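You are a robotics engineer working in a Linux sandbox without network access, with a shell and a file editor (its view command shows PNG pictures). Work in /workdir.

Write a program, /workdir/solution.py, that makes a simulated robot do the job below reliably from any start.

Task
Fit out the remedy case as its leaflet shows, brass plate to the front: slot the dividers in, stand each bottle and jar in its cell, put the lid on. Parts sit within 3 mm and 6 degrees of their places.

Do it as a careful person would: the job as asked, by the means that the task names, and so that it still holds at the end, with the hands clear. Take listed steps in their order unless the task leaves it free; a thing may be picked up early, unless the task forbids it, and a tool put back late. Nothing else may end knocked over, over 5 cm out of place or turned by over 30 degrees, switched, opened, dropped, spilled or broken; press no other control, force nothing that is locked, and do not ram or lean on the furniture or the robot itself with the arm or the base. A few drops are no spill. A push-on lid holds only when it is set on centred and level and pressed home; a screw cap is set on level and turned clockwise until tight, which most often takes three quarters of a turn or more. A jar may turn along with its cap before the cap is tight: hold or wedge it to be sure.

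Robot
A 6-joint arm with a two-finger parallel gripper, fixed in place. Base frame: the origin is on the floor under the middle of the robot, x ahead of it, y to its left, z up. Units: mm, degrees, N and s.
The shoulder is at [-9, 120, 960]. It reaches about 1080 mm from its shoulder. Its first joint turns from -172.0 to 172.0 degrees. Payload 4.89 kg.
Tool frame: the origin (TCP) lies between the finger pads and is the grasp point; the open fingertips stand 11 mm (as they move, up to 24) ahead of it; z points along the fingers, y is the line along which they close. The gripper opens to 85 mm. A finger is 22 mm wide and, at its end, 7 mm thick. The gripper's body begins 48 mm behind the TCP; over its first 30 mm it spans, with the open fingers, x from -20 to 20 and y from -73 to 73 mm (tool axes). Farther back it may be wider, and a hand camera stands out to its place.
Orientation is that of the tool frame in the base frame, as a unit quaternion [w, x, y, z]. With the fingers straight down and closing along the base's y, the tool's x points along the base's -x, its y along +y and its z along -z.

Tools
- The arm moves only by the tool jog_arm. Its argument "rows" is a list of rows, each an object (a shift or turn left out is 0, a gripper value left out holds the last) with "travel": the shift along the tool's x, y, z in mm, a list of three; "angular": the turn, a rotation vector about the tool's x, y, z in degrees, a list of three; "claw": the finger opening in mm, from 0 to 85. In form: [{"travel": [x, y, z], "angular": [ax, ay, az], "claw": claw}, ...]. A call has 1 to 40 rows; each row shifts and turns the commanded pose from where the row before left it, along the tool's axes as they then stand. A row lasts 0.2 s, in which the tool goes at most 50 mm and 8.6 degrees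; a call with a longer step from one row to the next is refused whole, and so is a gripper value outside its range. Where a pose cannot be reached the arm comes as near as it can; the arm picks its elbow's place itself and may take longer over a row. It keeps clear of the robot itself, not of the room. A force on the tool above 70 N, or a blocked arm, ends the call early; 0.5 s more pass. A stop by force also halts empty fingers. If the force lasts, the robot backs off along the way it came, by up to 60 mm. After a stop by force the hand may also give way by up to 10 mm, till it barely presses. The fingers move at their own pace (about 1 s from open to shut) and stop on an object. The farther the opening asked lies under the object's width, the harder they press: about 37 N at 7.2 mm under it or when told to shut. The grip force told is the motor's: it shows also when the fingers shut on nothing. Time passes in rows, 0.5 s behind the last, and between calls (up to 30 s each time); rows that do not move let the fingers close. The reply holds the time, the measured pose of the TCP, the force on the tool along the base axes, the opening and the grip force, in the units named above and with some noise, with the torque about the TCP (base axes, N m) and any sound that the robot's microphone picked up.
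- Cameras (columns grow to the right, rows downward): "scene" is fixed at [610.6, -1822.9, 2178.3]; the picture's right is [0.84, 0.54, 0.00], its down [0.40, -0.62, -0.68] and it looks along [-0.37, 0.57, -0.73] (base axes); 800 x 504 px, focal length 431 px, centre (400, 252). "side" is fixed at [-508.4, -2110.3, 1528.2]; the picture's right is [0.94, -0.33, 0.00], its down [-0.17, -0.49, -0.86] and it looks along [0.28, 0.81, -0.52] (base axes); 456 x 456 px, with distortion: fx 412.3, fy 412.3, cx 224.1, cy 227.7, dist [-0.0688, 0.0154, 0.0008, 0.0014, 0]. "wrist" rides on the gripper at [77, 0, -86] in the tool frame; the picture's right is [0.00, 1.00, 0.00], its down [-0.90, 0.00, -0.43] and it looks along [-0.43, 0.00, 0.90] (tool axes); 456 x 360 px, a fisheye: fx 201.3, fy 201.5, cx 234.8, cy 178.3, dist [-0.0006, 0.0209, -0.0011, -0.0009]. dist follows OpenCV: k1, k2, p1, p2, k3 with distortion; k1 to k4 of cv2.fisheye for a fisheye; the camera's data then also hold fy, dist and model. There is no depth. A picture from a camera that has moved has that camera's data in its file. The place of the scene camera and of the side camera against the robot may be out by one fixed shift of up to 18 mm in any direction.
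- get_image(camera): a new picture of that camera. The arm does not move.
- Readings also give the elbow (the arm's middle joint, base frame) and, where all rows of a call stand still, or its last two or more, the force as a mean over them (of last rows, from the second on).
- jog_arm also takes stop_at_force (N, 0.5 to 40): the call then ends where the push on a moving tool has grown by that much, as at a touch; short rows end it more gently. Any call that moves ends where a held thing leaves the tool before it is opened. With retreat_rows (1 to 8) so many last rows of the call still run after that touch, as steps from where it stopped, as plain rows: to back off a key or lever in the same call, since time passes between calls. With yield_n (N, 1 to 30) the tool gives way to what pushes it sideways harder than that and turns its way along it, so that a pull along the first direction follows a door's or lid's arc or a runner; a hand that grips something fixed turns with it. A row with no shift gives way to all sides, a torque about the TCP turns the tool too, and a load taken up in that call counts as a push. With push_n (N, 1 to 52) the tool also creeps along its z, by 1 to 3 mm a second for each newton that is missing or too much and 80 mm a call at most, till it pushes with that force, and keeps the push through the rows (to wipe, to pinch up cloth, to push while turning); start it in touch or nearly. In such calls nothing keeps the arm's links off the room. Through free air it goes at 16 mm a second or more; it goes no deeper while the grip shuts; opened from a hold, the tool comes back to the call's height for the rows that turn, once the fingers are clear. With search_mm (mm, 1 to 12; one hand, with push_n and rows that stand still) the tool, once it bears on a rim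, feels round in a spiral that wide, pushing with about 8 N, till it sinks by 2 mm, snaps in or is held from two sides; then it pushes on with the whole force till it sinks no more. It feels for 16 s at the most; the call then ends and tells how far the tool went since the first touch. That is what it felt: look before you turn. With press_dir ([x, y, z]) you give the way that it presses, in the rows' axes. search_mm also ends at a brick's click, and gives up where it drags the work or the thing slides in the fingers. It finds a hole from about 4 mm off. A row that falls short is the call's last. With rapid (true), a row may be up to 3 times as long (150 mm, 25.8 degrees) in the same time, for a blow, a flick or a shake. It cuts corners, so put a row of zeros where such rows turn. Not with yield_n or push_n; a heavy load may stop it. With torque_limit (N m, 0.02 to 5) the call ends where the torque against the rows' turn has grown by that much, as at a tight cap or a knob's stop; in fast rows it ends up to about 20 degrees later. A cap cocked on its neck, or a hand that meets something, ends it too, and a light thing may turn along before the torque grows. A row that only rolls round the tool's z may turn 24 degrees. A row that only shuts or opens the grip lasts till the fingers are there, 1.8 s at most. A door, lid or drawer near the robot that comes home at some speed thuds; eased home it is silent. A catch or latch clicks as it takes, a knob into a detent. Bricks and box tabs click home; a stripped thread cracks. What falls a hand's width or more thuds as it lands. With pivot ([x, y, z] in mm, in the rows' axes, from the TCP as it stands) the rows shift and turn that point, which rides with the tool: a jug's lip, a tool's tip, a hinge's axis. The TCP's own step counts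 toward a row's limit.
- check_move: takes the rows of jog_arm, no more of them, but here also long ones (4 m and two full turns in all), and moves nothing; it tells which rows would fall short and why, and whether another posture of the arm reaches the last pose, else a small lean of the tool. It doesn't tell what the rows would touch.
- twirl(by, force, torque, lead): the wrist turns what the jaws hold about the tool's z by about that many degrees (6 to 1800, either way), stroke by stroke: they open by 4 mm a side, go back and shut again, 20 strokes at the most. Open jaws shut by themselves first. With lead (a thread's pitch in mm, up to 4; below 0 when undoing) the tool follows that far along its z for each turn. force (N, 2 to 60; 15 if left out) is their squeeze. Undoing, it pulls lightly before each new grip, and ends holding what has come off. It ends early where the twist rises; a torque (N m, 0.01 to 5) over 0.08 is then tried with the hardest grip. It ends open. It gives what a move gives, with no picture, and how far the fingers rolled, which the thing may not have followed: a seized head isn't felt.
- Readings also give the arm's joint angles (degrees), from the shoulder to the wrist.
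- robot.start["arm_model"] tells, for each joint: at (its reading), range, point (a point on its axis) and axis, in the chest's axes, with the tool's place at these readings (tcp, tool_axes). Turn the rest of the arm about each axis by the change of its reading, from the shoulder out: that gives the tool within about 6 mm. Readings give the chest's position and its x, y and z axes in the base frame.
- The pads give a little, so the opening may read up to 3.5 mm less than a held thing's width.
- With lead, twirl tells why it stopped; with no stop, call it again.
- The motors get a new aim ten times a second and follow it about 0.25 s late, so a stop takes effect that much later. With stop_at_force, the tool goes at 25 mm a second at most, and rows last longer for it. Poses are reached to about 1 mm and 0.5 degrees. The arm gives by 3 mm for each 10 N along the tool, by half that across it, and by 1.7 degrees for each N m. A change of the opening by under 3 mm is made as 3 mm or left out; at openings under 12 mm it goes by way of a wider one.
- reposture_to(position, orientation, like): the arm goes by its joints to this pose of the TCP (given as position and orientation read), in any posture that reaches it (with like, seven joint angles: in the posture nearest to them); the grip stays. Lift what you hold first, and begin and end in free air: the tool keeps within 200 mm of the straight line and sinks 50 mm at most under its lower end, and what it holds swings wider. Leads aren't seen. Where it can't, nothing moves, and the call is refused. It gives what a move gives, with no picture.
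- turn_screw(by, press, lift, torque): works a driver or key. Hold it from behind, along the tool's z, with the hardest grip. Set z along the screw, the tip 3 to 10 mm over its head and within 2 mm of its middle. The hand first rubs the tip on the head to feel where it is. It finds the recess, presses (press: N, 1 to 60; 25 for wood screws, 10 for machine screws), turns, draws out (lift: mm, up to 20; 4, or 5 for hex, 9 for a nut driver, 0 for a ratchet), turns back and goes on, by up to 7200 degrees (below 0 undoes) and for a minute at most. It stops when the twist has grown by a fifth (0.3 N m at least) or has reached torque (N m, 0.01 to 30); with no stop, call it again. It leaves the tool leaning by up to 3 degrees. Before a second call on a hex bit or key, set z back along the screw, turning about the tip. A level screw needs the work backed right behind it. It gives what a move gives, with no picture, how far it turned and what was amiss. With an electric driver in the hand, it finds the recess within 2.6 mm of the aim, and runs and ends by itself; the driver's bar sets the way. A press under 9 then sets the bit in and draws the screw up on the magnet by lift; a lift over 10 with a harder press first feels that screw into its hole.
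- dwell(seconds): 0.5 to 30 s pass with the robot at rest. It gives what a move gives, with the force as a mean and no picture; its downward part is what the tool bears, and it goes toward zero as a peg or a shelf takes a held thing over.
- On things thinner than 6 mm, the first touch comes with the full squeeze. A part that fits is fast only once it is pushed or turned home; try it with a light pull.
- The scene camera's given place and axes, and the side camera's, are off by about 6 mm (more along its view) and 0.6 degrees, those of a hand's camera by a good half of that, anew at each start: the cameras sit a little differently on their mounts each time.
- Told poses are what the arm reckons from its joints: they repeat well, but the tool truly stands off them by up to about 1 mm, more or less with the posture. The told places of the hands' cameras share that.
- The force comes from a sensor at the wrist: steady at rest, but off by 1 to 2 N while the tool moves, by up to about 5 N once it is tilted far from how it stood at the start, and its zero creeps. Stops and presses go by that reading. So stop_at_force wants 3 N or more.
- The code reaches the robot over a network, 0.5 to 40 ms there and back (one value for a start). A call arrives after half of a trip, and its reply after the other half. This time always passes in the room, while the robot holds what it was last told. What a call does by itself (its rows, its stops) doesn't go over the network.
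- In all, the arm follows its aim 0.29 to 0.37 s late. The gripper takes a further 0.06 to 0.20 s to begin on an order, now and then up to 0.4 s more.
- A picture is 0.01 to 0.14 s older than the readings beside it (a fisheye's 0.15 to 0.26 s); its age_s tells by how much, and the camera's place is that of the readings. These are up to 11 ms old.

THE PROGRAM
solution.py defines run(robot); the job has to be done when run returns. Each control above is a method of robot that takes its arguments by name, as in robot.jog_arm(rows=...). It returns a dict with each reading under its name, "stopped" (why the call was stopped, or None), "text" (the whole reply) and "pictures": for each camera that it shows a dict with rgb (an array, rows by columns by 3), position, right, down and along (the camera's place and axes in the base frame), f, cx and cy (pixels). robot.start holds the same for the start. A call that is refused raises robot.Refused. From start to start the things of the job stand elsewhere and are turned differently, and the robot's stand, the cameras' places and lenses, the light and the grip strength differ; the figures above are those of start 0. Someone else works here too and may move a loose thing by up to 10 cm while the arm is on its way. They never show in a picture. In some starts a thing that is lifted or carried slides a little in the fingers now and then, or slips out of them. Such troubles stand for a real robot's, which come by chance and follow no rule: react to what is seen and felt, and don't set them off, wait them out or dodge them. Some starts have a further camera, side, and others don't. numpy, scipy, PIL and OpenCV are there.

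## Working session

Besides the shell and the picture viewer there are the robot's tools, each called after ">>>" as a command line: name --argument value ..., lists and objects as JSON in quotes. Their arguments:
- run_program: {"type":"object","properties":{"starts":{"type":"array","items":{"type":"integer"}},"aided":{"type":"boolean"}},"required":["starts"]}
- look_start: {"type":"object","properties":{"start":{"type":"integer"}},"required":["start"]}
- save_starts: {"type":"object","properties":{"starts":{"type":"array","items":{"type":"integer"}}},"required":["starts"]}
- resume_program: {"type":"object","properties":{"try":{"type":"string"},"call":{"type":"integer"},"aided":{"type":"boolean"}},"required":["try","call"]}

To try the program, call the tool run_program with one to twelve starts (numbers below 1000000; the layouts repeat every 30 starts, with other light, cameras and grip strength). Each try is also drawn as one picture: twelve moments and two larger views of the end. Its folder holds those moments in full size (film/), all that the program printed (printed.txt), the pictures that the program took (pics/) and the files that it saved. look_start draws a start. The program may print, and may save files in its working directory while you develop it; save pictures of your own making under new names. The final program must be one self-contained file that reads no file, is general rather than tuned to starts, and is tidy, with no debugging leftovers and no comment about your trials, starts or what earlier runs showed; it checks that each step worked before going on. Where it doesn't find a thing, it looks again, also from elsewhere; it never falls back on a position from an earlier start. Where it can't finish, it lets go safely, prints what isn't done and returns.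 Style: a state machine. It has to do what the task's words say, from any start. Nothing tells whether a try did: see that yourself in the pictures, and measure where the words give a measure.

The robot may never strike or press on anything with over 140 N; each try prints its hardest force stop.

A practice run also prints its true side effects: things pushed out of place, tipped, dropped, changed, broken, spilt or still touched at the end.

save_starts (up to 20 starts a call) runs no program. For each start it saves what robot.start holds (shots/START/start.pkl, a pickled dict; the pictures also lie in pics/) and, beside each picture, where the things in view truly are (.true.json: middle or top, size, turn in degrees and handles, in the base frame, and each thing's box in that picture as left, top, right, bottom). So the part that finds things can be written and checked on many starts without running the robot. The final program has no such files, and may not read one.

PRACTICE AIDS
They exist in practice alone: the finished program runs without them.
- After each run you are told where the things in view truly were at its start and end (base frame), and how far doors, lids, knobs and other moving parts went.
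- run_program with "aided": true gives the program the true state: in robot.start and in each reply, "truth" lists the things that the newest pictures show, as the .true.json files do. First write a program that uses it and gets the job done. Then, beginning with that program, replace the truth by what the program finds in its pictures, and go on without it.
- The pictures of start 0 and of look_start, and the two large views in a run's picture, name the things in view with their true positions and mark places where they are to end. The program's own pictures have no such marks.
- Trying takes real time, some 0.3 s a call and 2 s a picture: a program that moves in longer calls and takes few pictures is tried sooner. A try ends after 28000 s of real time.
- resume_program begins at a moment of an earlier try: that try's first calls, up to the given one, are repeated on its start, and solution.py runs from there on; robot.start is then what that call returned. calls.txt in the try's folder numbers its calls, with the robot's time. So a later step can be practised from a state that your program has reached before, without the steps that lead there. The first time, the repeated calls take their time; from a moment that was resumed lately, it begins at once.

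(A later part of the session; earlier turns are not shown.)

```bash
cd /workdir/src; cat e_arm.py
```

```text
# ------------------------------------------------------------------------------------------------ arm

TIP = 24.0                                   # the shut fingertips stand this far ahead of the TCP
WIDEST = 85.0                                # opening of the fingers
CAMERA = np.array([77.0, 0.0, -86.0])        # place of the wrist camera in the tool frame
HAND_CORNERS = np.array([(x, y, TIP) for x in (-11, 11) for y in (-30, 30)]
                        + [(x, y, -48) for x in (-20, 20) for y in (-73, 73)]
                        + [(105, y, -66) for y in (-25, 25)])
GIVE = 0.15                                  # of the arm across the tool, in mm for each N
HEADROOM = 104.0                             # over the mat, clear of all that stands on it till the lid is on


class Trouble(Exception):
    """A step did not work out."""


class Dropped(Trouble):
    """The held part has left the fingers."""


class Missing(Trouble):
    """A thing is not where it was expected."""


class Stuck(Trouble):
    """A part that was let go in the case is not home."""


def tip(opening):
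    """How far the fingertips stand ahead of the TCP."""
    return TIP - 13.0 * (opening / WIDEST) ** 2.6


@cache
def hand_shape(opening):
    """Points that fill the fingers, their links, the gripper's body, the wrist and the camera."""
    inner, end = opening / 2, tip(opening)
    fingers = np.vstack([lattice((-width, inner, end - start - length), (width, inner + thick, end - start), 7.0)
                         for start, length, width, thick in ((0, 20, 11, 7), (22, 12, 11, 14), (36, 7, 13, 23),
                                                             (46, 26, 18, 32))])
    rest = (((-20, -68, -78), (20, 68, -48)), ((-45, -45, -200), (45, 45, -80)), ((25, -27, -110), (107, 27, -62)))
    return np.vstack([fingers, fingers * (1, -1, 1)] + [lattice(*corners, 7.0) for corners in rest])


def drawn_back(pose, by):
    """The pose, shifted toward the robot."""
    return frame(-by * np.r_[origin(pose)[:2], 0] / norm(origin(pose)[:2])) @ pose


def at_ease(pose):
    """The tool pose at the same place with the fingers down and the camera toward the robot."""
    return hand(origin(pose), np.degrees(np.arctan2(pose[1, 3], pose[0, 3])))


class Arm:
    """Moves the tool along straight lines between poses and takes pictures."""

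    def __init__(self, robot):
        self.robot = robot
        self.note(robot.start)
        self.aim = self.pose                # the commanded pose, from which rows are counted
        self.correction = np.zeros(6)       # of the camera's told place, in its own axes
        self.table = 750.0
        self.headroom = HEADROOM
        self.load = np.zeros((0, 3))        # corners of the held part in the tool frame

    def note(self, reply):
        self.pose = frame(reply['position'])
        self.pose[:3, :3] = Rotation.from_quat(np.roll(reply['orientation'], -1)).as_matrix()
        self.opening = reply['opening']
        self.force = np.array(reply.get('mean force', reply['ft_force']))

    def rows(self, way, step, turn=8.0):
        rows, start = [], self.aim
        for end in way:
            change = difference(start, end)
            count = int(np.ceil(max(norm(change[:3]) / step, norm(change[3:]) / turn) - 1e-4))
            for i in range(count):
                part = difference(nudge(change * i / count), nudge(change * (i + 1) / count))
                rows.append({'travel': part[:3].tolist(), 'angular': part[3:].tolist()})
            start = end
        return rows or [{}]

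    def reaches(self, *way):
        rows = self.rows(way, 400.0, 60.0)
        return 'every row is in reach' in self.robot.check_move(rows=rows)['text']

    def move(self, *way, step=40.0, turn=8.0, touch=None, opening=None, rest=0):
        """Go through the poses, at most step mm a row. With touch, stop at that force and tell whether it came."""
        rows = self.rows(way, step, turn) + [{}] * rest
        if opening is not None:
            rows[0] = dict(rows[0], claw=opening)
        for done in range(0, len(rows), 40):
            reply = self.robot.jog_arm(rows=rows[done:done + 40], **({'stop_at_force': touch} if touch else {}))
            self.note(reply)
            stopped = reply['stopped'] or next((key for key in reply if key.startswith('out of reach')), None)
            if stopped:
                self.aim = self.pose
                if 'left the tool' in stopped:
                    raise Dropped('the part slipped out of the fingers')
                if 'as much as was asked' in stopped:
                    return True
                raise Trouble(stopped)
        self.aim = way[-1]
        lag = difference(self.aim, self.pose)
        if not touch and (norm(lag[:3]) > 1.2 or norm(lag[3:]) > 0.7):
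            self.aim = self.pose
        return False

    def settle(self, pose):
        """Take up what the arm falls short of a pose in free air."""
        for _ in range(4):
            lag = difference(pose, self.pose)
            if abs(lag[:3]).max() < 0.4 and abs(lag[3:]).max() < 0.3:
                break
            self.aim = self.aim @ nudge(0.7 * lag * (abs(lag) > 0.2))
            self.move(pose)

    def grip(self, opening):
        self.note(self.robot.jog_arm(rows=[{'claw': min(opening, WIDEST)}]))

    def ease(self, free_force):
        """Give way along the closing line till the held part no longer bears on the side of its slot."""
        for _ in range(3):
            push = (self.force - free_force) @ self.pose[:3, 1]
            if abs(push) < 1.5:
                break
            self.move(self.aim @ frame((GIVE * push + 0.3 * np.sign(push)) * Y), rest=2)

    def clear(self, pose):
        """The pose, raised as far as it takes to pass over everything with the hand and what it holds."""
        lowest = carry(pose, np.vstack([HAND_CORNERS, self.load]))[:, 2].min()
        return raised(pose, max(0.0, self.table + self.headroom - lowest))

    def rise(self):
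        top = self.clear(self.aim)
        self.move(top if self.reaches(top) else self.clear(drawn_back(halfway(top, at_ease(top)), 15.0)), step=15.0)

    def route(self, pose, *beyond):
        """A way over everything to the place above a pose, from which the further poses are in reach; or None."""
        middle = halfway(self.aim, pose)
        for via in (middle, drawn_back(middle, 110.0), drawn_back(at_ease(middle), 50.0)):
            way = [self.clear(each) for each in (self.aim, halfway(self.aim, via), via, halfway(via, pose), pose)]
            if self.reaches(*way, *beyond):
                return way
        return None

    def travel(self, pose, **options):
        way = self.route(pose)
        if way is None:
            raise Trouble('there is no way to a pose')
        self.move(*way, **options)

    def picture(self):
        return View(self.robot.get_image(camera='wrist')['pictures']['wrist'], self.pose, self.correction)

    def look(self, at, distance, yaw, tilt=0.0, roll=0.0, opening=None):
        """Picture of a point, along the fingers. Where that is out of reach, the hand leans back toward the robot."""
        outward = np.r_[at[:2], 0] / norm(at[:2])
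        for lean in (0, 8, 16, 24, 32, 42):
            pose = nudge(np.r_[at, lean * np.cross(outward, Z)]) @ hand((0, 0, 0), yaw, tilt, roll)
            pose = pose @ frame(-CAMERA - distance * Z)
            way = self.route(pose)
            if way:
                self.move(*way, opening=opening, rest=1)
                return self.picture()
        raise Trouble('no viewpoint is in reach')
```

```bash
cd /workdir/src; cat f_parts.py
```

```text
# ---------------------------------------------------------------------------------------------- parts

FREE_SPOTS = ((-100, 0), (-100, -40), (100, 0))     # on the mat, in the case's frame


class Part:
    """A part of the job: where it is, where it belongs, and how it is seen, held and put in."""
    approach_opening = 20.0      # of the fingers round the part
    shut = 0.0                   # opening asked for to hold it
    well_in = 15.0               # this near its seat, it is guided the rest of the way
    seating_force = 5.0
    second_tries = ()            # shifts to try, one after another, where it does not go in

    def __init__(self, name, goal, half, height, width):
        self.name, self.goal, self.height, self.width = name, goal, height, width
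        self.corners = block(np.eye(4), half, height)
        self.pose = None         # where it stands
        self.home = None         # where it is set down if it cannot go in as it is held
        self.done = False
        self.setbacks = 0

    def top(self, pose):
        return carry(pose, self.height * Z)

    def blocks(self):
        """Its shape for the hand to keep clear of, from the bottom up."""
        return [self.corners]

    def show_pose(self, seat):
        """Where it is held for a last look before it goes in."""
        return seat

    def measure_held(self, view, pose):
        """How far it is off its expected pose in the fingers."""
        return np.eye(4)

    def enter(self, arm, seat, held):
        """Bring it into the mouth of its seat. Gives the seat as felt, or None if it is blocked."""
        entry = raised(seat, CASE_LIP + 6 + arm.table - origin(seat)[2]) @ inv(held)
        if arm.move(entry, step=5.0, touch=5.0):
            return None
        arm.settle(entry)
        return seat


class Divider(Part):
    second_tries = ((0, 0), (0, 0.9), (0, -0.9))
    half_length: float
    doubt: float                 # how far it may be off along its length as it goes in
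    grip_choices: tuple          # place along it, tilt of the hand and lean in the slot

    def __init__(self, name, goal, rack, slot):
        super().__init__(name, goal, (self.half_length, PLATE_HALF_THICK), PLATE_HEIGHT, 3.2)
        self.rack, self.slot = rack, slot
        self.outline = plate_outline(self.half_length)
        self.tried = []          # poses at which it was reached for since it was last held

    def deep_grip(self, along, tilt):
        """The deepest grip that leaves the fingers inside one cell of the case."""
        slope, across = np.tan(np.radians(abs(tilt))), 22 * np.cos(np.radians(tilt))
        depth = min(24.0, (32 - across) / max(slope, 1e-3))
        toward_camera = 1.0 if tilt >= 0 else -1.0
        lowest_corner = (along + toward_camera * (depth * slope - across) / 2, 0, self.height - depth)
        return hand(lowest_corner, 0, tilt) @ frame((-11 * toward_camera, 0, -TIP))

    def grips(self, others):
        """Poses in its slot, which lets it lean a little, each with a grip."""
        for along, tilt, lean in self.grip_choices:
            yield self.rack.pose @ self.slot @ frame(4 * Z, roll=lean) @ frame(-4 * Z), self.deep_grip(along, tilt)

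    def enter(self, arm, seat, held):
        """Dip the near end behind the lip, bring it up to the wall, and only then lower the far end."""
        dip = 6.0
        slant = np.degrees(np.arcsin(8.0 / self.half_length))

        def tool(inward, rise, slant):
            at_lip = (inward - self.half_length, 0, CASE_LIP - CASE_FLOOR + rise)
            return seat @ frame(at_lip, pitch=-slant) @ frame((self.half_length, 0, -dip)) @ inv(held)

        entry = tool(self.doubt + 1.5, dip + 6, slant)
        if arm.move(arm.clear(entry), step=20.0) or arm.move(entry, step=5.0, touch=5.0):
            return None
        arm.settle(entry)
        if arm.move(tool(self.doubt + 1.5, 0, slant), step=1.5, touch=4.0):
            return None
        arm.move(tool(-self.doubt, 0, slant), step=0.5, touch=4.0)
        seat = seat @ frame(difference(tool(-1.0, 0, slant) @ held, arm.aim @ held)[0] * X)
        way = [tool(-1.0, 0, slant * share) for share in (0.5, 0)] + [tool(0.0, -5, 0)]
        return None if arm.move(*way, step=1.5, turn=slant / 10, touch=5.0) else seat

    def seen_seated(self, views, seat):
        correction, share = fit(views, seat, self.outline, None, (0, 1.5, 2, 0, 1, 0), pivot=PLATE_HEIGHT * Z)
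        return share > 0.4 and abs(origin(correction)[1]) < 2.0

    def press_points(self):
        return [(x, 0, self.height) for x in (20 - self.half_length, self.half_length - 20)]


class ShortDivider(Divider):
    half_length = 40.5
    notches, notch_span = (0,), (20, 40)
    doubt = 1.0
    grip_choices = ((14, 0, 0), (14, 10, 0), (14, 20, 0))

    def stances(self):
        """Lists of poses to set it down in, the most useful first: upright, flat with its top to the front, others."""
        flat, any_yaw = frame((0, 20, 8), roll=90), range(-180, 180, 45)
        attitudes = ((np.eye(4), FREE_SPOTS, any_yaw), (flat, FREE_SPOTS[:2], (-45, -90, -135)), (flat, FREE_SPOTS, any_yaw),
                     (frame(PLATE_HEIGHT * Z, roll=180), FREE_SPOTS[:2], (-90, 90)))
        return [[frame((*spot, 0), yaw) @ attitude for spot, yaw in product(spots, yaws)] for attitude, spots, yaws in attitudes]

    def show_pose(self, seat):
        return seat @ frame(15 * X)

    def measure_held(self, view, pose):
        correction, share = fit([view], pose, plate_tip_outline(self.half_length), None, (4, 1.5, 0, 0, 0, 0))
        return frame(origin(correction) * X) if share > 0.4 else np.eye(4)


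class LongDivider(Divider):
    half_length = 100.5
    notches, notch_span = (-60, -20, 20, 60), (0, 20)
    doubt = 4.0
    grip_choices = ((0, 0, 0), (0, -20, 0), (40, -20, 0), (0, -35, 0), (40, -35, 0), (40, -45, 0), (40, -35, 6),
                    (40, -45, 6))

    def stances(self):
        """Lists of poses to set it down in, the most useful first: upright, or slanting out of an end of the case."""
        upright = [frame((x, y, 0), yaw) for (x, y), yaw in product(FREE_SPOTS, (-90, 90))]
        slanting = [[frame((0, 66 * end, CASE_FLOOR + 13), roll=54 * end) @ frame((20, self.half_length * end, 0), -90, roll=90)]
                    for end in (1, -1)]
        return [upright] + slanting


class Vessel(Part):
    approach_opening = 40.0
    shut = 10.0
    well_in = 28.0
    second_tries = ((0, 0), (2, 0), (-2, 0))

    def __init__(self, name, cell, colour):
        is_bottle = name.endswith('bottle')
        self.shape = BOTTLE if is_bottle else JAR
        self.colours = (colour, AMBER, colour) if is_bottle else (colour, colour, CORK)
        super().__init__(name, frame((*cell, CASE_FLOOR)), (17, 17), self.shape.height, 2 * self.shape.stopper_radius)

    def blocks(self):
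        shape = self.shape
        return [circle(height * Z, radius, 12).points
                for radius, height in ((shape.radius, shape.shoulder + 4), (shape.stopper_radius, shape.height))]

    def look(self, arm):
        return arm.look(self.top(self.pose @ frame((-15, 0, 0))), 150.0, heading(self.pose),
                        opening=self.approach_opening)

    def measure(self, views):
        correction, share = fit(views, self.pose, self.shape.outline, None, (6, 6, 0, 0, 0, 0), past_fingers=True)
        pose = self.pose @ correction
        colours = vessel_colours(views, pose, past_fingers=True)
        return pose if share > 0.3 and colour_miss(colours, self.colours) < 0.3 else None

    def grips(self, others):
        """By the stopper, with the fingers turned away from close neighbours."""
        def room(yaw):
            fingers = carry(self.pose @ frame(yaw=yaw), [(0, 28, 0), (0, -28, 0)])[:, :2]
            return min([28.0] + [norm(fingers - origin(other)[:2], axis=1).min() for other in others])

        for tilt in (0, 10):
            yaw = max((0, 30, -30, 60, -60, 90), key=room)
            yield self.pose, hand((0, 0, self.height - 16), yaw, tilt) @ frame(-TIP * Z)

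    def measure_held(self, view, pose):
        correction, share = fit([view], pose, self.shape.outline, None, (3, 1.5, 5, 1.5, 6, 0),
                                pivot=(0, 0, self.height - 8), past_fingers=True)
        return correction if share > 0.35 and gap(correction, np.eye(4)) > 2.0 else np.eye(4)

    def seen_seated(self, views, seat):
        correction, share = fit(views, seat, self.shape.top_outline, None, (4, 4, 6, 0, 0, 0))
        return share > 0.35 and norm(origin(correction)) < 4.5

    def press_points(self):
        return [(0, 0, self.height)]


class Lid(Part):
    approach_opening = 40.0
    well_in = 4.5
    seating_force = 10.0
    second_tries = ((0, 0), (-1.2, 0), (1.2, 0), (0, 1.2), (0, -1.2))

    def __init__(self):
        super().__init__('lid', frame(CASE_SHOULDER * Z), CASE_HALF, 87.0, 12.0)

    def blocks(self):
        return [block(np.eye(4), CASE_HALF, LID_TOP), block(np.eye(4), (HANDLE_RADIUS, 55), self.height)]

    def look(self, arm):
        return arm.look(carry(self.pose, (0, 0, LID_TOP)), 240.0, heading(self.pose) - 90, opening=self.approach_opening)

    def measure(self, views):
        correction, share = fit(views, self.pose, lid_outline, None, (6, 6, 0, 0, 0, 3))
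        pose = self.pose @ correction
        return pose if share > 0.45 and handle_shows(views, pose) else None

    def grips(self, others):
        """By the handle, a round bar, so the hand may lean toward the robot."""
        for lean in (0, 10, 20):
            yield self.pose, frame(HANDLE_HEIGHT * Z, pitch=-lean) @ hand((0, 0, 0), -90) @ frame((0, 0, 18 - TIP))

    def measure_held(self, view, pose):
        correction, share = fit([view], pose, box_outline(CASE_HALF, LID_TOP), None, (3, 5, 5, 5, 5, 3),
                                pivot=HANDLE_HEIGHT * Z)
        return correction if share > 0.55 else np.eye(4)

    def seen_seated(self, views, seat):
        correction, share = fit(views, seat, lid_outline, None, (3, 3, 5, 2, 3, 2), pivot=LID_TOP * Z)
        return share > 0.45 and norm(carry(correction, self.corners) - self.corners, axis=1).max() < 4.0

    def press_points(self):
        return [(x, y, LID_TOP) for x, y in ((-25, 85), (25, 85), (25, -85), (-25, -85))]


@dataclass(eq=False)
class Rack:
    """A wooden block with slots for dividers; usual is where it tends to stand beside the case."""
    half: tuple
    height: float
    usual: tuple
    pose: np.ndarray = None


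def all_parts():
    """The parts in the leaflet's order."""
    short_rack, long_rack = Rack((49.5, 76.0), 13.0, (36, 250, 0)), Rack((12.5, 109.0), 12.0, (128, 250, 0))
    parts = [ShortDivider(f'short divider {n + 1}', frame((0, y, CASE_FLOOR)), short_rack, frame((0, y, 3)))
             for n, y in enumerate((-60, -20, 20, 60))]
    parts.append(LongDivider('long divider', frame(CASE_FLOOR * Z, -90), long_rack, frame(3 * Z, -90)))
    return parts + [Vessel(*entry) for entry in PLAN] + [Lid()]
```

```bash
cd /workdir/src; cat f_stray.py
```

```text
# ---------------------------------------------------------------------------------- a divider astray

STAND_OFF = 45.0     # the hand comes up to a hold along its fingers, from this far back


class Ground:
    """Heights of the mat and of all that stands on it, on a grid of 1 mm."""
    SIZE = np.array([800, 1200])

    def __init__(self, middle, blocks):
        """Each block is given by its corners; a later one cuts into an earlier one."""
        self.middle, self.blocks = middle, blocks
        self.to_grid = frame((*self.SIZE / 2, 0)) @ inv(middle)
        heights = np.full(self.SIZE[::-1], -MAT_HEIGHT, np.float32)
        for corners in blocks:
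            corners = carry(self.to_grid, corners)
            cv2.fillConvexPoly(heights, cv2.convexHull(np.rint(corners[:, :2]).astype(np.int32)), corners[:, 2].max())
        self.least, self.most = cv2.erode(heights, None, iterations=2), cv2.dilate(heights, None, iterations=2)

    @classmethod
    def round_case(cls, case, dividers, others):
        """The mat, the leaflet behind it, the case, the racks, their slots and grooves, and the other parts."""
        blocks = [block(case @ frame((430 + rise, -80, 0)), (200, 335), rise + 40) for rise in range(0, 200, 25)]
        blocks += [block(case, half, height) for half, height in ((MAT_HALF, 0), (CASE_HALF, CASE_SHOULDER),
                   ((45, 105), CASE_LIP), ((41, 101), 51), ((38, 98), CASE_FLOOR))]
        blocks += [block(part.rack.pose, part.rack.half, part.rack.height) for part in dividers]
        blocks += [block(pose, (part.half_length + 1, 1), 0) for part in dividers
                   for pose in (part.rack.pose @ part.slot, case @ part.goal)]
        return cls(case, blocks + [carry(part.pose, corners) for part in others for corners in part.blocks()])

    def with_block(self, corners):
        return Ground(self.middle, self.blocks + [corners])

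    def clearance(self, points, at_best=False):
        """How far the lowest of the points is over the ground, at worst or at best."""
        local = carry(self.to_grid, points)
        column, row = np.moveaxis(np.clip(np.rint(local[..., :2]), 0, self.SIZE - 1).astype(int), -1, 0)
        return (local[..., 2] - (self.least if at_best else self.most)[row, column]).min(-1)


def change_map(before, after, level):
    """Where two pictures from the same place differ, from 0 to 1."""
    ground = np.mgrid[-150:151:50, -200:201:50, 0:1].reshape(3, -1).T + np.r_[origin(after.pose)[:2], level]
    warp, _ = cv2.findHomography(before.project(ground), after.project(ground))
    aligned = cv2.warpPerspective(before.rgb, warp, after.rgb.shape[1::-1], borderMode=cv2.BORDER_REPLICATE)
    old, new = (cv2.GaussianBlur(np.log(rgb), (0, 0), 1.0) for rgb in (aligned, after.rgb))
    new -= np.median((new - old)[60:240, 100:360], axis=(0, 1))
    slack = 0.4 * (cv2.dilate(old, None) - cv2.erode(old, None))
    change = np.maximum(abs(new - old) - slack, 0).max(-1)
    return change ** 2 / (change ** 2 + (2 * FAINT_EDGE) ** 2)


def edge_maps(view, blur):
    """For each of twelve directions, how much an edge stands out at each pixel."""
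    down, right = np.gradient(cv2.GaussianBlur(np.log(view.rgb), (0, 0), 0.7), axis=(0, 1))
    strength = np.float32([edge_strength(np.cos(angle) * down - np.sin(angle) * right, None)
                           for angle in np.arange(12) * np.pi / 12])
    strength = np.maximum(strength - 1.5 * np.roll(strength, 6, axis=0), 0)
    strength /= strength + 0.7 * FAINT_EDGE
    near, around = (ndimage.gaussian_filter(strength, (0, width, width)) for width in (blur, blur + 3))
    return near - 0.6 * around - 0.06


def carry_all(poses, points):
    return points @ poses[:, :3, :3].transpose(0, 2, 1) + poses[:, None, :3, 3]


def read_off(view, image, pixels, *layer):
    """Values of a map that was made from a view; 0 where the view shows nothing."""
    shown = view.shows(pixels)
    column, row = np.moveaxis(np.rint(pixels * shown[..., None]).astype(int), -1, 0)
    return shown * image[(*layer, row, column)]


class Hunt:
    """Finds a divider that may lie anywhere and anyhow: tries many poses, and improves on the best ones."""
    COARSE, MEDIUM, FINE = BLURS = (2.5, 1.2, 0.6)
    ATTITUDES = (((8, 12, 4), 0), ((180, 180, 5), 0), ((180, 180, 180), 0), ((180, 10, 20), 90), ((8, 8, 90), 90))

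    def __init__(self, divider, others, ground, before, after):
        """It is looked for near its last known pose, till that has failed twice."""
        self.divider, self.ground = divider, ground
        self.middle = PLATE_HEIGHT / 2 * Z
        self.half = np.array([divider.half_length, 0, PLATE_HEIGHT / 2])
        self.others = np.array([carry(other, self.middle) for other in others])
        self.near, self.radius = carry(divider.pose, self.middle), 140.0 if len(divider.tried) < 2 else 1000.0
        self.edges = plate_edges(divider.half_length, divider.notches, divider.notch_span)
        self.face = self.middle + lattice(1 - self.half, self.half - 1, 11.0) * (1, 0, 1)
        self.rim = self.middle + np.vstack([lattice(self.half * start, self.half * end, 5.0) for start, end in
                                            ((-1, X - Z), (-1, Z - X), (X - Z, 1), (Z - X, 1))])
        self.random = np.random.default_rng(divider.setbacks)
        self.changes, self.pictures = [], []
        self.slot = divider.rack.pose @ divider.slot
        for old, new in zip(before, after):
            change = change_map(old, new, origin(ground.middle)[2] + 25) - 0.5
            vacated = new.project(block(self.slot, (divider.half_length + 3, 5), PLATE_HEIGHT + 2))
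            cv2.fillConvexPoly(change, cv2.convexHull(np.rint(vacated).astype(np.int32)), 0)
            self.changes.append((new, {blur: cv2.GaussianBlur(change, (0, 0), blur) for blur in self.BLURS}))
        self.poses = self.first_guesses(after)

    def take_in(self, views):
        self.pictures += [(view, {blur: edge_maps(view, blur) for blur in self.BLURS}) for view in views]

    def first_guesses(self, views):
        spots = carry(self.ground.middle, lattice((-190, -160, -10), (230, 400, 110), 5.0))
        spots = spots[self.ground.clearance(spots[:, None], at_best=True) > -1]
        spots = spots[norm((spots - self.near)[:, :2], axis=1) < self.radius]
        change = sum(read_off(view, cv2.GaussianBlur(maps[self.FINE] + 0.4, (0, 0), 5), view.project(spots))
                     for view, maps in self.changes)
        spots = spots[np.argsort(-change)[:2500]]
        groups = []
        for spread, roll in self.ATTITUDES:
            poses = np.tile(np.eye(4), (8000, 1, 1))
            angles = self.random.normal((heading(self.slot), 0, roll), spread, (len(poses), 3))
            angles[::2, 0] += 180
            poses[:, :3, :3] = Rotation.from_euler('ZYX', angles, degrees=True).as_matrix()
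            poses[:, :3, 3] = self.random.choice(spots, len(poses))
            groups.append(self.climb(poses @ frame(-self.middle), (200, 6.0, 4, self.COARSE)))
        groups.append(self.slot @ [nudge(step) for step in self.random.normal(0, (8, 2, 5, 5, 5, 2), (200, 6))])
        self.take_in(views)
        poses = np.vstack([self.climb(poses, (50, 4.0, 10, self.COARSE), (12, 2.0, 12, self.MEDIUM)) for poses in groups])
        turned_over = poses @ frame(PLATE_HEIGHT * Z, roll=180)
        return self.climb(np.vstack([poses, turned_over]), (2 * len(poses), 1.0, 1, self.MEDIUM))

    def places(self):
        """The likeliest places, to be looked at from close by."""
        places = []
        for place in carry_all(self.poses, self.middle[None])[:, 0]:
            if norm((place - self.near)[:2]) < self.radius and all(norm(place - other) > 70 for other in places):
                places.append(place)
        return places[:2]

    def refine(self, views):
        """With views from close by: the best score, and its pose."""
        del self.pictures[len(self.changes):]
        self.take_in(views)
        poses = self.climb(self.poses, (100, 4.0, 10, self.COARSE), (50, 2.0, 16, self.MEDIUM), (12, 1.0, 20, self.FINE),
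                           (3, 0.4, 15, self.FINE))
        return self.score(poses, self.FINE)[0], poses[0]

    def climb(self, poses, *stages):
        """In each stage, keep so many poses and try steps of such a size on them. Gives the best pose first."""
        for keep, size, rounds, blur in stages:
            poses = poses[np.argsort(-self.score(poses, blur))[:keep]]
            for _ in range(rounds):
                steps = self.random.normal(0, size, (6 * len(poses), 6)) * self.random.integers(0, 2, (6 * len(poses), 6))
                steps[::6] = 0
                turns = Rotation.from_rotvec(steps[:, 3:] / self.half[[2, 0, 0]])
                pivots = self.middle + self.random.uniform(-1, 1, (len(steps), 3)) * self.half
                tries = np.tile(np.eye(4), (len(steps), 1, 1))
                tries[:, :3, :3], tries[:, :3, 3] = turns.as_matrix(), steps[:, :3] + pivots - turns.apply(pivots)
                tries = np.repeat(poses, 6, axis=0) @ tries
                scores = self.score(tries, blur).reshape(-1, 6)
                poses = tries[scores.argmax(1) + 6 * np.arange(len(poses))][np.argsort(-scores.max(1))]
        return poses

    def score(self, poses, blur):
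        """A good pose covers what has changed, fits the edges, rests on the ground and is not another divider's."""
        middles, face, rim = (carry_all(poses, points) for points in (self.middle[None], self.face, self.rim))
        sunk, aloft = -self.ground.clearance(rim, at_best=True) - 1.0, self.ground.clearance(rim) - 2.5
        total = -0.01 * (np.maximum(sunk, 0) + np.maximum(aloft, 0)) - (norm(middles - self.others, axis=2).min(1) < 9)
        total -= norm((middles[:, 0] - self.near)[:, :2], axis=1) > self.radius
        for tried in self.divider.tried:
            total -= 0.03 * (norm(middles[:, 0] - carry(tried, self.middle), axis=1) < 12)
        change, seen = 0.0, 0.0
        for view, maps in self.changes:
            pixels = view.project(face)
            change += (abs(self.toward(view, poses)[:, 1]) + 0.3) * read_off(view, maps[blur], pixels).mean(1)
            seen += view.shows(pixels).mean(1)
        return total + 0.3 * change / np.maximum(seen, 2) + self.edge_score(poses, blur)

    def edge_score(self, poses, blur):
        edges, total, seen = self.edges, 0.0, 0.0
        for view, maps in self.pictures:
            pixels = view.project(carry_all(poses, edges.points))
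            along = view.project(carry_all(poses, edges.points + edges.along)) - pixels
            direction = np.rint(np.arctan2(along[..., 1], along[..., 0]) * 12 / np.pi).astype(int) % 12
            eye = self.toward(view, poses)
            in_sight = np.where(eye[:, 1:2] * edges.points[:, 1] > 0, 1, np.clip(1.3 * eye @ edges.outward.T, 0, 1))
            weight = in_sight * (1.0001 - (eye @ edges.along.T) ** 2) ** 0.25
            total += 2 * np.mean(weight * read_off(view, maps[blur], pixels, direction), axis=1)
            seen += view.shows(pixels).mean(1)
        return total / np.maximum(seen, max(len(self.pictures) - 2, 1))

    def toward(self, view, poses):
        """For each pose, the direction of the camera in the divider's axes."""
        eye = carry_all(inv(poses), origin(view.pose)[None])[:, 0] - self.middle
        return eye / norm(eye, axis=1, keepdims=True)


def flattened(divider, pose, ground):
    """The pose of a divider, made exactly flat if it is nearly so and nothing props it up."""
    normal, middle = pose[:3, 1] * np.sign(pose[2, 1]), carry(pose, PLATE_HEIGHT / 2 * Z)
    flat = nudge(np.r_[middle, np.degrees(np.cross(normal, Z))]) @ frame(-middle) @ pose
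    inside = lattice((5 - divider.half_length, 0, 5), (divider.half_length - 5, 0, PLATE_HEIGHT - 5), 5.0)
    heights = ground.clearance(carry(flat, inside)[:, None])
    if normal[2] > 0.96 and np.ptp(heights) < 1.5 or normal[2] > 0.992:
        return raised(flat, np.clip(PLATE_HALF_THICK - np.median(heights), -3, 3))
    return pose


@dataclass
class Hold:
    """A way to hold a divider: by its faces, pinched between two opposite edges, or under the shut fingertips."""
    tool: np.ndarray     # in the divider's frame
    width: float
    opening: float
    cost: float

    @property
    def by_faces(self):
        return 0 < self.width < PLATE_HEIGHT

    def fits(self, ground, pose, back=0.0):
        """Whether the hand has room, open and shut. In a pinch the fingertips may come down to the ground."""
        tool = pose @ self.tool @ frame(-(back or (0.0 if self.by_faces else 5.0)) * Z)
        openings = (self.opening,) if back else (self.opening, self.width + 2)
        return all(ground.clearance(carry(tool, hand_shape(opening))) > 2.5 for opening in openings)

    def before(self, pose):
        return pose @ self.tool @ frame(-STAND_OFF * Z)


def face_holds(half_length):
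    for tilt, share, z, opening in product(range(-180, 180, 15), (0, -0.35, 0.35, -0.7, 0.7, -0.9, 0.9), (4, 12, 28, 36),
                                           (20.0, 12.0)):
        inset = min((1 - abs(share)) * half_length, z, PLATE_HEIGHT - z)
        cost = abs(share) + (12 - inset) / 8 + (20 - opening) / 4
        yield Hold(hand((share * half_length, 0, z), 0, tilt) @ frame(-12 * Z), 3.2, opening, cost)


def pinches(square, width, opening, tilts, skews, cost):
    """Pinches like a square one: with the hand tilted, with one finger deeper, or with the corners of the fingertips."""
    for tilt, skew, corner in product(tilts, skews, (0, -9, 9)):
        deeper = 1.5 + abs(np.radians(skew)) * width / 2
        tool = square @ frame(pitch=-tilt, roll=skew) @ frame((corner, 0, deeper - tip(opening)))
        yield Hold(tool, width, opening, cost + abs(skew) / 3 + abs(corner) / 9 + abs(np.sin(np.radians(2 * tilt))))


@cache
def all_holds(half_length):
    holds, middle = list(face_holds(half_length)), PLATE_HEIGHT / 2
    for share in (0, -0.25, 0.25, -0.5, 0.5, -0.85, 0.85):
        if 2 * half_length < WIDEST:
            holds += pinches(hand((0, 0, middle * (1 + share)), 90), 2 * half_length, WIDEST, range(-180, 180, 15),
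                             (0, -10, 10), 2 + 3 * share ** 2)
        for face, yaw, opening in product((-90, 90), (0, 180), (52.0, 46.0)):
            holds += pinches(frame((share * half_length, 0, middle), roll=face) @ hand((0, 0, 0), yaw), PLATE_HEIGHT, opening,
                             (0, -20, 20), (0, -10, 10, -20, 20), 3 * share ** 2 + (52 - opening) / 6)
    room = (half_length + 1.0, 4.0, middle + 1.0)
    return [hold for hold in holds
            if not np.all(abs(carry(hold.tool, hand_shape(hold.opening)) - middle * Z) < room, axis=1).any()]


def lean(tool):
    return np.degrees(np.arccos(np.clip(-tool[2, 2], -1, 1)))


def twist(tool):
    return norm(difference(at_ease(tool), tool)[3:])


def plan_move(arm, ground, divider, holds, stances):
    """A hold that takes the divider from where it lies to one of the stances, which differ only in place and yaw.

    Gives the divider's pose as the hold counts it, the hold and the stance; or None.
    """
    with_divider = ground.with_block(carry(divider.pose, divider.corners))
    options = []
    for pose, hold in product((divider.pose, divider.pose @ frame(yaw=180)), holds):
        leans = np.array([lean(pose @ hold.tool), lean(stances[0] @ hold.tool)])
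        if leans.max() < 68:
            options.append((hold.cost + np.sum((leans / 30) ** 2) + (twist(pose @ hold.tool) / 100) ** 2, pose, hold))
    refused = set()

    def reaches(tool, *way):
        attitude = np.rint(10 * tool[:3, :3]).astype(int).tobytes(), tuple(origin(tool) // 150)
        if attitude not in refused and not arm.route(*way):
            refused.add(attitude)
        return attitude not in refused

    for _, pose, hold in sorted(options, key=first):
        if not (hold.fits(ground, pose) and hold.fits(ground, pose, 20.0) and hold.fits(with_divider, pose, STAND_OFF)):
            continue
        tool = pose @ hold.tool
        fetch = [hold.before(pose), hold.before(pose), tool @ frame(8 * Z), raised(tool, HEADROOM + 20)]
        for stance in sorted(stances, key=lambda stance: twist(stance @ hold.tool)):
            goal = stance @ hold.tool
            if (hold.fits(ground, stance) and reaches(tool, *fetch)
                    and reaches(goal, *fetch, raised(goal, HEADROOM + 20), goal, hold.before(stance),
                                raised(hold.before(stance), HEADROOM))):
                return pose, hold, stance
    return None


def plan_drag(arm, ground, divider):
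    """Like plan_move, for sliding a lying divider under the fingertips to the nearest place where it can be pinched."""
    middle = PLATE_HEIGHT / 2 * Z
    presses = [Hold(frame(middle, roll=face) @ hand(PLATE_HALF_THICK * Z, yaw, tilt) @ frame(-TIP * Z), 0.0, 0.0, abs(tilt) / 10)
               for face, yaw, tilt in product((-90, 90), range(0, 360, 45), (0, 20, -20))]
    grips = [hold for hold in all_holds(divider.half_length)
             if not hold.by_faces and lean(divider.pose @ hold.tool) < 45]
    face = lattice((-divider.half_length, 0, 0), (divider.half_length, 0, PLATE_HEIGHT), 5.0)
    centre = carry(divider.pose, middle)

    def slid(x, y, yaw):
        return frame(centre + ground.middle[:3, :3] @ (x, y, 0), yaw) @ frame(-centre) @ divider.pose

    def room(pose):
        return ground.clearance(carry(pose, face), at_best=True)

    for step in sorted(product(range(-64, 65, 16), range(-64, 65, 16), range(-30, 31, 10)), key=norm)[1:]:
        if min(room(slid(*np.multiply(step, share))) for share in (0.3, 0.6, 1.1)) > min(room(divider.pose), 0) - 0.5:
            if any(hold.fits(ground, slid(*step)) for hold in grips):
                return plan_move(arm, ground, divider, presses, [slid(*step)])
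    return None
```

```bash
cd /workdir/src; cat g_job.py
```

```text
# -------------------------------------------------------------------------------------- state machine

WORK_AREA = frame((700, 100, 750))      # about the middle of the table's part that the arm reaches
MOST_SETBACKS = 8                       # for one part


class Job:
    """Each state is a method that does one step, checks it and gives the next state."""

    def __init__(self, robot):
        self.arm = Arm(robot)
        self.parts = all_parts()
        self.part = self.parts[0]
        self.case = None
        self.rim = None
        self.before = []        # views of the ground from before a divider was picked up
        self.grip = None        # pose of the tool in the part's frame
        self.held = None        # pose of the held part in the tool frame
        self.bend = 0.0         # how far the way up from the grip bends toward the robot
        self.misses = 0         # how often the held part has not gone in
        self.seat_gap = 0.0     # how far above its seat the part was let go

    def run(self):
        state = self.find_case
        while state:
            try:
                state = state()
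            except (Trouble, self.arm.robot.Refused) as trouble:
                state = self.after_trouble(state, trouble)

    def after_trouble(self, state, trouble):
        print(f'{self.part.name}: {trouble}')
        self.part.setbacks += 1
        if state == self.give_up:
            return self.report
        if isinstance(trouble, Dropped):
            self.hold(None)
        if self.part.setbacks > MOST_SETBACKS:
            return self.give_up
        if self.rim is None:
            return self.find_case
        if self.held is not None:
            return self.put_down
        if isinstance(self.part, Divider):
            return self.start_over
        return {Missing: self.search, Stuck: self.take_out}.get(type(trouble), self.start_over)

    # ---- the case

    def find_case(self):
        """Find the case by its dots, and look at them from six sides to learn how the camera sits on the hand."""
        arm = self.arm
        for x, y in ((0, 0), (0, 300), (0, -300), (-200, 0)):
            view = arm.look(carry(WORK_AREA, (x - 80, y, 0)), 470.0, 0.0, opening=85.0)
            guess, match = find_dots(view, WORK_AREA @ frame((x, y, 0)), (300, 480))
            if match > 0.6:
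                break
        else:
            raise Missing('the case is not to be seen')
        views, poses = [], []
        for distance, yaw, tilt, roll in ((260, 0, 0, 0), (220, 0, -18, 0), (200, 0, 18, 0), (205, 90, 0, 0),
                                          (230, 0, 0, 20), (205, -90, 0, 0)):
            arm.table = origin(guess)[2] + (0 if poses else 10)
            view = arm.look(carry(guess, CASE_FLOOR * Z), distance, heading(guess) + yaw, tilt, roll)
            pose, _ = find_dots(view, guess, (40, 40))
            correction, share = fit([view], pose, lambda eye: DOTS, None, (4, 4, 12, 0, 0, 4))
            if share > 0.55:
                views.append(view)
                poses.append(pose @ correction)
                guess = poses[0]
        if len(views) < 5 or max(gap(pose, guess) for pose in poses) > 20:
            raise Missing('the dots in the case are not clear')
        self.case, arm.correction = calibrate(views, poses)
        arm.table = origin(self.case)[2]
        self.rim = Rim(self.views_of_case(CASE_SHOULDER, 185.0), self.case)
        return self.survey

    def views_of_case(self, height, distance):
        return [self.arm.look(carry(self.case, (-5, y, height)), distance, heading(self.case)) for y in (70, -70)]

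    def watch_case(self):
        """Measure the case, which is loose, from above both ends. Gives the two views."""
        for _ in range(4):
            views = self.views_of_case(CASE_SHOULDER, 185.0)
            correction, share = fit(views, self.case, CASE_OUTLINE, BRIGHTER, (6, 6, 0, 0, 0, 3))
            match, pose = max((self.rim.find(views, guess) for guess in (self.case, self.case @ correction)), key=first)
            if match < 0.55 and share < 0.45:
                share, pose = find_box(self.views_of_case(0.0, 380.0), CASE_HALF, CASE_SHOULDER, BRIGHTER, self.case,
                                       (110, 110), range(-45, 46, 3))
                self.case = pose if share > 0.3 else self.case
                continue
            before, self.case = self.case, pose if match >= 0.55 else self.case @ correction
            if gap(before, self.case) < 4.0:
                return views
        raise Trouble('the case is not to be seen')

    # ---- finding a part

    def survey(self):
        """Look over all the parts."""
        self.survey_lid(wide=False)
        self.survey_vessels(wide=False)
        self.survey_racks(wide=False)
        return self.next_part

    def next_part(self):
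        waiting = [part for part in self.parts if not part.done]
        if not waiting:
            return self.report
        self.part, self.before = waiting[0], []
        return self.search if self.part.pose is None else self.look_at_part()

    def start_over(self):
        """Free the hand and look again where the part was."""
        self.arm.grip(max(self.arm.opening, self.part.width + 8))
        self.arm.rise()
        return self.search if self.part.pose is None or self.part.setbacks % 3 == 0 else self.look_at_part()

    def look_at_part(self):
        """The state that looks at this kind of part, once its place is roughly known."""
        if isinstance(self.part, Divider):
            return self.hunt if self.before else self.record
        return self.locate

    def search(self):
        """Look over the part's usual place, and more widely if it is not there."""
        survey = {Vessel: self.survey_vessels, Lid: self.survey_lid}.get(type(self.part), self.survey_racks)
        self.arm.rise()
        self.part.pose = None
        for wide in (False, True):
            survey(wide)
            if self.part.pose is not None:
                return self.look_at_part()
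        raise Missing('it is not to be seen')

    def views_round(self, x, y, height):
        """Three views of a place beside the case, from other spots after each setback."""
        turn = frame((min(x, 20), y, 0), yaw=20 * self.part.setbacks)
        return [self.arm.look(carry(self.case @ turn, spot), height, heading(self.case))
                for spot in ((-35, -70, 0), (40, 0, 0), (-35, 70, 0))]

    def survey_racks(self, wide):
        dividers = [part for part in self.parts if isinstance(part, Divider) and not part.done]
        for rack in dict.fromkeys(part.rack for part in dividers):
            rack.pose = self.find_rack(rack, wide)
        for part in dividers:
            part.pose = None if part.rack.pose is None else part.rack.pose @ part.slot

    def find_rack(self, rack, wide):
        around = self.case @ frame(rack.usual)
        views = [self.arm.look(carry(around, (x, y, 0)), 360.0 if wide else 250.0, heading(self.case) + yaw)
                 for x, y, yaw in ((0, -60, -90), (-30, 0, 0 if rack.usual[0] < 80 else -90), (0, 60, -90))]
        share, pose = find_box(views, rack.half, rack.height, BLUER, around, (130, 130) if wide else (25, 25),
                               range(-45, 46, 3) if wide else range(-9, 10, 3))
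        return pose if share > 0.3 else None

    def survey_vessels(self, wide):
        """Find all bottles and jars that stand beside the case, and tell them apart by their colours."""
        waiting = [part for part in self.parts if isinstance(part, Vessel) and not part.done]
        places = [(-60, -255), (-70, 260)]
        if wide:
            places += [(-190, -255), (80, -255), (-60, -430), (-130, 0), (110, 0), (-190, 260), (80, 260), (-70, 430)]
        found = []
        for x, y in places:
            views = self.views_round(x, y, 310.0)
            for guess, _ in scan(views, circle(79.5 * Z, 10.2, 24), None, self.case @ frame((x, y, 0)), (135, 170),
                                 cell=1.5, count=16):
                correction, share = max((fit(views, guess, shape.outline, None, (5, 5, 0, 0, 0, 0))
                                         for shape in (BOTTLE, JAR)), key=lambda each: each[1])
                colours = vessel_colours(views, guess @ correction)
                costs = [colour_miss(colours, part.colours) + 0.5 * max(0.0, 0.55 - share) for part in waiting]
                if np.any(abs(carry(inv(self.case), origin(guess))[:2]) > CASE_HALF):
                    found.append((np.array(costs), guess @ correction))
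        distinct = []
        for costs, pose in sorted(found, key=lambda each: each[0].min()):
            if all(gap(pose, other) > 25 for _, other in distinct):
                distinct.append((costs, pose))
        costs = np.minimum([costs for costs, _ in distinct], 0.2)
        for place, number in zip(*linear_sum_assignment(costs)):
            waiting[number].pose = distinct[place][1] if costs[place, number] < 0.2 else None

    def survey_lid(self, wide):
        lid = self.parts[-1]
        for x, y in [(90, -255)] + wide * [(-80, -255), (60, -420), (-130, 0), (-80, 260)]:
            lid.pose = find_lid(self.views_round(x, y, 340.0), self.case @ frame((x, y, 0)), (120, 120))
            if lid.pose is not None:
                break

    def locate(self):
        """Measure a loose part from close by, go over it, and make sure that it is still there."""
        views = [self.part.look(self.arm)]
        self.measure(views)
        self.go_over()
        views.append(self.arm.picture())
        self.measure(views[1:])
        self.measure(views)
        return self.pick

    def record(self):
        """Picture the ground between the case and the racks, so that a divider that falls there shows as a change."""
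        self.before = [self.arm.look(carry(self.case, (x, y, 0)), 300.0, heading(self.case), tilt, opening=20.0)
                       for x, y, tilt in ((-20, -60, -10), (-30, 40, 12), (15, 150, -10), (30, 260, 12))]
        return self.approach

    def approach(self):
        self.go_over()
        return self.pick

    def go_over(self):
        """Choose a grip that is in reach, and go over it."""
        arm, part = self.arm, self.part
        others = [other.pose for other in self.parts
                  if isinstance(other, Vessel) and other is not part and other.pose is not None]
        for part.pose, self.grip in part.grips(others):
            way = self.way_to(part.pose @ self.grip)
            if way:
                break
        else:
            raise Trouble('it is out of reach')
        arm.move(*way, opening=part.approach_opening)
        if arm.move(self.over(part.pose @ self.grip), step=5.0, touch=6.0, rest=1):
            raise Missing('something is in the way over it')

    def measure(self, views):
        pose = self.part.measure(views)
        if pose is None:
            raise Missing('it is not where it was')
        self.part.pose = pose

    def over(self, tool):
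        """A gripping pose, raised till the fingertips are over the part."""
        return raised(tool, self.part.top(self.part.pose)[2] + 10 - carry(tool, HAND_CORNERS)[:, 2].min())

    def lift(self, tool):
        """The way up from a gripping pose. At the edge of the reach, it bends toward the robot once the part is free."""
        top = raised(tool, self.arm.table + HEADROOM - origin(self.part.pose)[2])
        return raised(tool, 30.0), drawn_back(top, self.bend)

    def way_to(self, tool):
        """A way to the place over a gripping pose, if that and the lift from it are in reach with a little to spare."""
        farther = drawn_back(tool, -3.0)
        for self.bend in (0.0, 15.0)[:1 + isinstance(self.part, Divider)]:
            way = self.arm.route(self.over(tool), farther, *self.lift(farther))
            if way:
                return way
        return None

    # ---- moving a part

    def hold(self, held):
        """Note how the part sits in the hand, or that it has left it."""
        if held is None and self.held is not None:
            self.part.pose = self.arm.pose @ self.held
        self.held = held
        self.arm.load = np.zeros((0, 3)) if held is None else carry(held, self.part.corners)

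    def shut_fingers(self, width, opening):
        """Shut the fingers toward an opening, on something of this width."""
        arm = self.arm
        before = arm.opening
        arm.grip(opening)
        found = arm.opening
        if not width - 2.0 - 0.03 * width < found < width + 2.0:
            self.hold(None)
            arm.grip(before)
            raise Missing(f'the fingers shut to {found:.0f} mm')

    def pick(self):
        arm, part = self.arm, self.part
        tool = part.pose @ self.grip
        arm.move(self.over(tool))
        if arm.move(tool, step=5.0, touch=6.0):
            raise Trouble('the fingers met something on the way down')
        arm.settle(tool)
        free_force = arm.force
        self.shut_fingers(part.width, part.shut)
        self.hold(inv(self.grip))
        arm.ease(free_force)
        part.home, self.misses = arm.aim @ self.held, 0
        if isinstance(part, Divider):
            part.home = self.case @ frame((*FREE_SPOTS[0], 0), heading(part.goal))
        out, top = self.lift(arm.aim)
        arm.move(out, step=7.5)
        arm.move(top, step=15.0)
        return self.insert

    def seat(self):
        """Where the held part belongs. A vessel is round: it goes in with the hand square to the case."""
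        seat = self.case @ self.part.goal
        if isinstance(self.part, Vessel):
            seat = seat @ frame(yaw=-heading(self.grip))
        return seat

    def insert(self):
        """Carry the part over its seat, see how it sits in the fingers, and lower it till it bears."""
        arm, part = self.arm, self.part
        arm.travel(part.show_pose(self.seat()) @ inv(self.held), step=30.0, rest=1)
        if arm.opening < part.width - 2.0:
            raise Dropped('the fingers are empty')
        held = self.held @ part.measure_held(arm.picture(), arm.pose @ self.held)
        shift = ((0, 0), *part.second_tries)[self.misses]
        seat = self.seat() @ frame((*shift, 0))
        arm.travel(seat @ inv(held), step=20.0)
        seat = part.enter(arm, seat, held)
        if seat is not None and arm.move(raised(seat, -12.0) @ inv(held), step=2.5, touch=part.seating_force):
            self.seat_gap = origin(arm.pose @ held)[2] - origin(seat)[2]
            if self.seat_gap < part.well_in:
                return self.release
        return self.draw_out

    def draw_out(self):
        """The part did not go in: lift it, make sure of the case and of the grip, and try again."""
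        arm, part = self.arm, self.part
        print(f'{part.name}: it did not go in')
        arm.move(raised(arm.aim, 20.0), step=4.0)
        arm.rise()
        self.misses += 1
        if self.misses > len(part.second_tries):
            raise Trouble('it does not go in')
        if not isinstance(part, Lid):
            self.watch_case()
        return self.regrip if isinstance(part, Divider) else self.insert

    def set_down(self):
        """Lower the held part at its place beside the case, till it bears."""
        arm, tool = self.arm, self.part.home @ inv(self.held)
        arm.rise()
        arm.travel(tool, step=30.0, turn=6.0)
        if not arm.move(raised(tool, 15.0), step=5.0, touch=5.0):
            arm.move(raised(tool, -12.0), step=2.0, touch=4.0)

    def regrip(self):
        """Stand a divider on the mat between loose fingers, where it settles level, and take hold of it squarely."""
        arm, part = self.arm, self.part
        self.set_down()
        arm.grip(part.width + 6)
        self.hold(None)
        self.grip = part.deep_grip(*part.grip_choices[0][:2])
        arm.move(part.home @ self.grip, step=2.5, turn=4.0, touch=6.0, rest=1)
        self.shut_fingers(part.width, part.shut)
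        self.hold(inv(self.grip))
        arm.rise()
        return self.insert

    def put_down(self):
        """Set the held part down beside the case and let go of it."""
        arm = self.arm
        self.set_down()
        arm.grip(arm.opening + 10)
        self.hold(None)
        arm.move(arm.aim @ frame(-STAND_OFF * Z), step=5.0)
        arm.rise()
        self.watch_case()
        return self.look_at_part()

    def release(self):
        arm, part = self.arm, self.part
        arm.grip(part.width + 8)
        self.hold(None)
        arm.headroom = max(HEADROOM, part.top(part.goal)[2] + 12)
        arm.rise()
        return self.verify

    def verify(self):
        """See that the part sits in its place."""
        arm, part = self.arm, self.part
        if isinstance(part, Lid):
            views = self.views_of_case(CASE_SHOULDER + LID_TOP, 200.0)
        else:
            views = self.watch_case()
        part.pose = self.case @ part.goal
        part.done = abs(self.seat_gap) < 3.0 and part.seen_seated(views, part.pose)
        return self.next_part if part.done else self.press

    def press(self):
        """Where it is in doubt whether the part is home, press on it lightly and feel how high it stands."""
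        arm, part = self.arm, self.part
        heights = []
        for point in part.press_points():
            tool = part.pose @ hand(point, -90 * isinstance(part, Lid)) @ frame(-TIP * Z)
            arm.travel(tool, opening=0.0)
            if not arm.move(raised(tool, -8.0), step=2.5, touch=7.0):
                raise Missing('it is not in its place')
            heights.append(origin(arm.pose)[2] - origin(tool)[2])
            arm.rise()
        part.done = max(heights) < 2.5
        if part.done:
            return self.next_part
        part.pose = raised(part.pose, np.mean(heights))
        raise Stuck('it stands too high')

    def take_out(self):
        """Take a part that has stuck out of the case again."""
        self.arm.travel(self.part.pose @ self.grip, opening=self.part.approach_opening)
        return self.pick

    # ---- a divider astray

    def others(self):
        return [part for part in self.parts if part is not self.part and part.pose is not None]

    def ground(self):
        dividers = [part for part in self.parts if isinstance(part, Divider) and part.rack.pose is not None]
        return Ground.round_case(self.case, dividers, self.others())

    def hunt(self):
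        """Find the divider by what has changed, and see from four sides how it lies."""
        arm, part, ground, after, found = self.arm, self.part, self.ground(), [], [(0.12, None)]
        for view in self.before:
            arm.travel(view.tool, opening=20.0, rest=1)
            after.append(arm.picture())
        hunt = Hunt(part, [other.pose for other in self.others()], ground, self.before, after)
        yaw = heading(self.case) + (0, 0, 30, -30)[part.setbacks % 4]
        for place in hunt.places():
            if max(found, key=first)[0] < 0.45:
                found.append(hunt.refine([arm.look(place, 215.0, yaw, tilt, roll)
                                          for tilt, roll in ((24, 0), (0, 24), (-16, 0), (0, -24))]))
        pose = max(found, key=first)[1]
        part.tried.append(part.pose if pose is None else pose)
        if pose is None:
            raise Missing('it is not to be seen')
        part.pose = flattened(part, pose, ground)
        return self.fetch

    def come_up(self, hold, short):
        """Go to a hold on the divider, to so far short of it."""
        arm, pose = self.arm, self.part.pose
        tool = pose @ hold.tool @ frame(-short * Z)
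        arm.travel(hold.before(pose), opening=hold.opening)
        if arm.move(hold.before(pose), step=5.0, touch=6.0) or arm.move(tool, step=2.5, touch=5.0):
            tool = arm.aim @ frame(-3.0 * Z)
            if norm(difference(tool, pose @ hold.tool)[:3]) > 13.0:
                raise Trouble('the fingers met something on the way to it')
            arm.move(tool)
        arm.settle(tool)

    def fetch(self):
        """Take hold of the divider so that it can be set down upright, or else in a way that is easier to go on from."""
        arm, part, ground = self.arm, self.part, self.ground()
        for stances in part.stances():
            plan = plan_move(arm, ground, part, all_holds(part.half_length), [self.case @ stance for stance in stances])
            if plan:
                break
        else:
            return self.drag
        part.pose, hold, part.home = plan
        self.come_up(hold, 0.0 if hold.by_faces else 7.0)
        if not hold.by_faces and arm.move(part.pose @ hold.tool @ frame(6.0 * Z), step=0.6, touch=4.0, rest=2):
            arm.move(arm.aim @ frame(-1.0 * Z))
        self.shut_fingers(hold.width, max(hold.width - 9.0, 0.0))
        self.hold(inv(arm.pose) @ part.pose)
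        part.tried, self.misses = [], 0
        arm.move(raised(arm.aim, 30.0), step=5.0)
        return self.regrip if hold.by_faces and part.home[2, 2] > 0.99 else self.put_down

    def drag(self):
        """There is no room to take hold of the divider: slide it under the fingertips to where there is."""
        arm, part = self.arm, self.part
        plan = plan_drag(arm, self.ground(), part)
        if plan is None:
            raise Trouble('the fingers cannot get at it')
        part.pose, hold, goal = plan
        self.come_up(hold, 9.0)
        if not arm.move(part.pose @ hold.tool @ frame(12.0 * Z), step=1.0, touch=4.0, rest=2):
            raise Missing('it is not under the fingers')
        arm.move(arm.aim @ frame(1.5 * Z))
        arm.move(goal @ inv(part.pose) @ arm.aim, step=2.0, turn=2.0, touch=15.0)
        arm.rise()
        self.watch_case()
        return self.hunt

    # ---- the end

    def give_up(self):
        if self.held is not None:
            self.put_down()
        self.arm.rise()
        return self.report

    def report(self):
        waiting = [part.name for part in self.parts if not part.done]
        print('Not done: ' + ', '.join(waiting) if waiting else 'The case is fitted out and its lid is on.')


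def run(robot):
    Job(robot).run()
```

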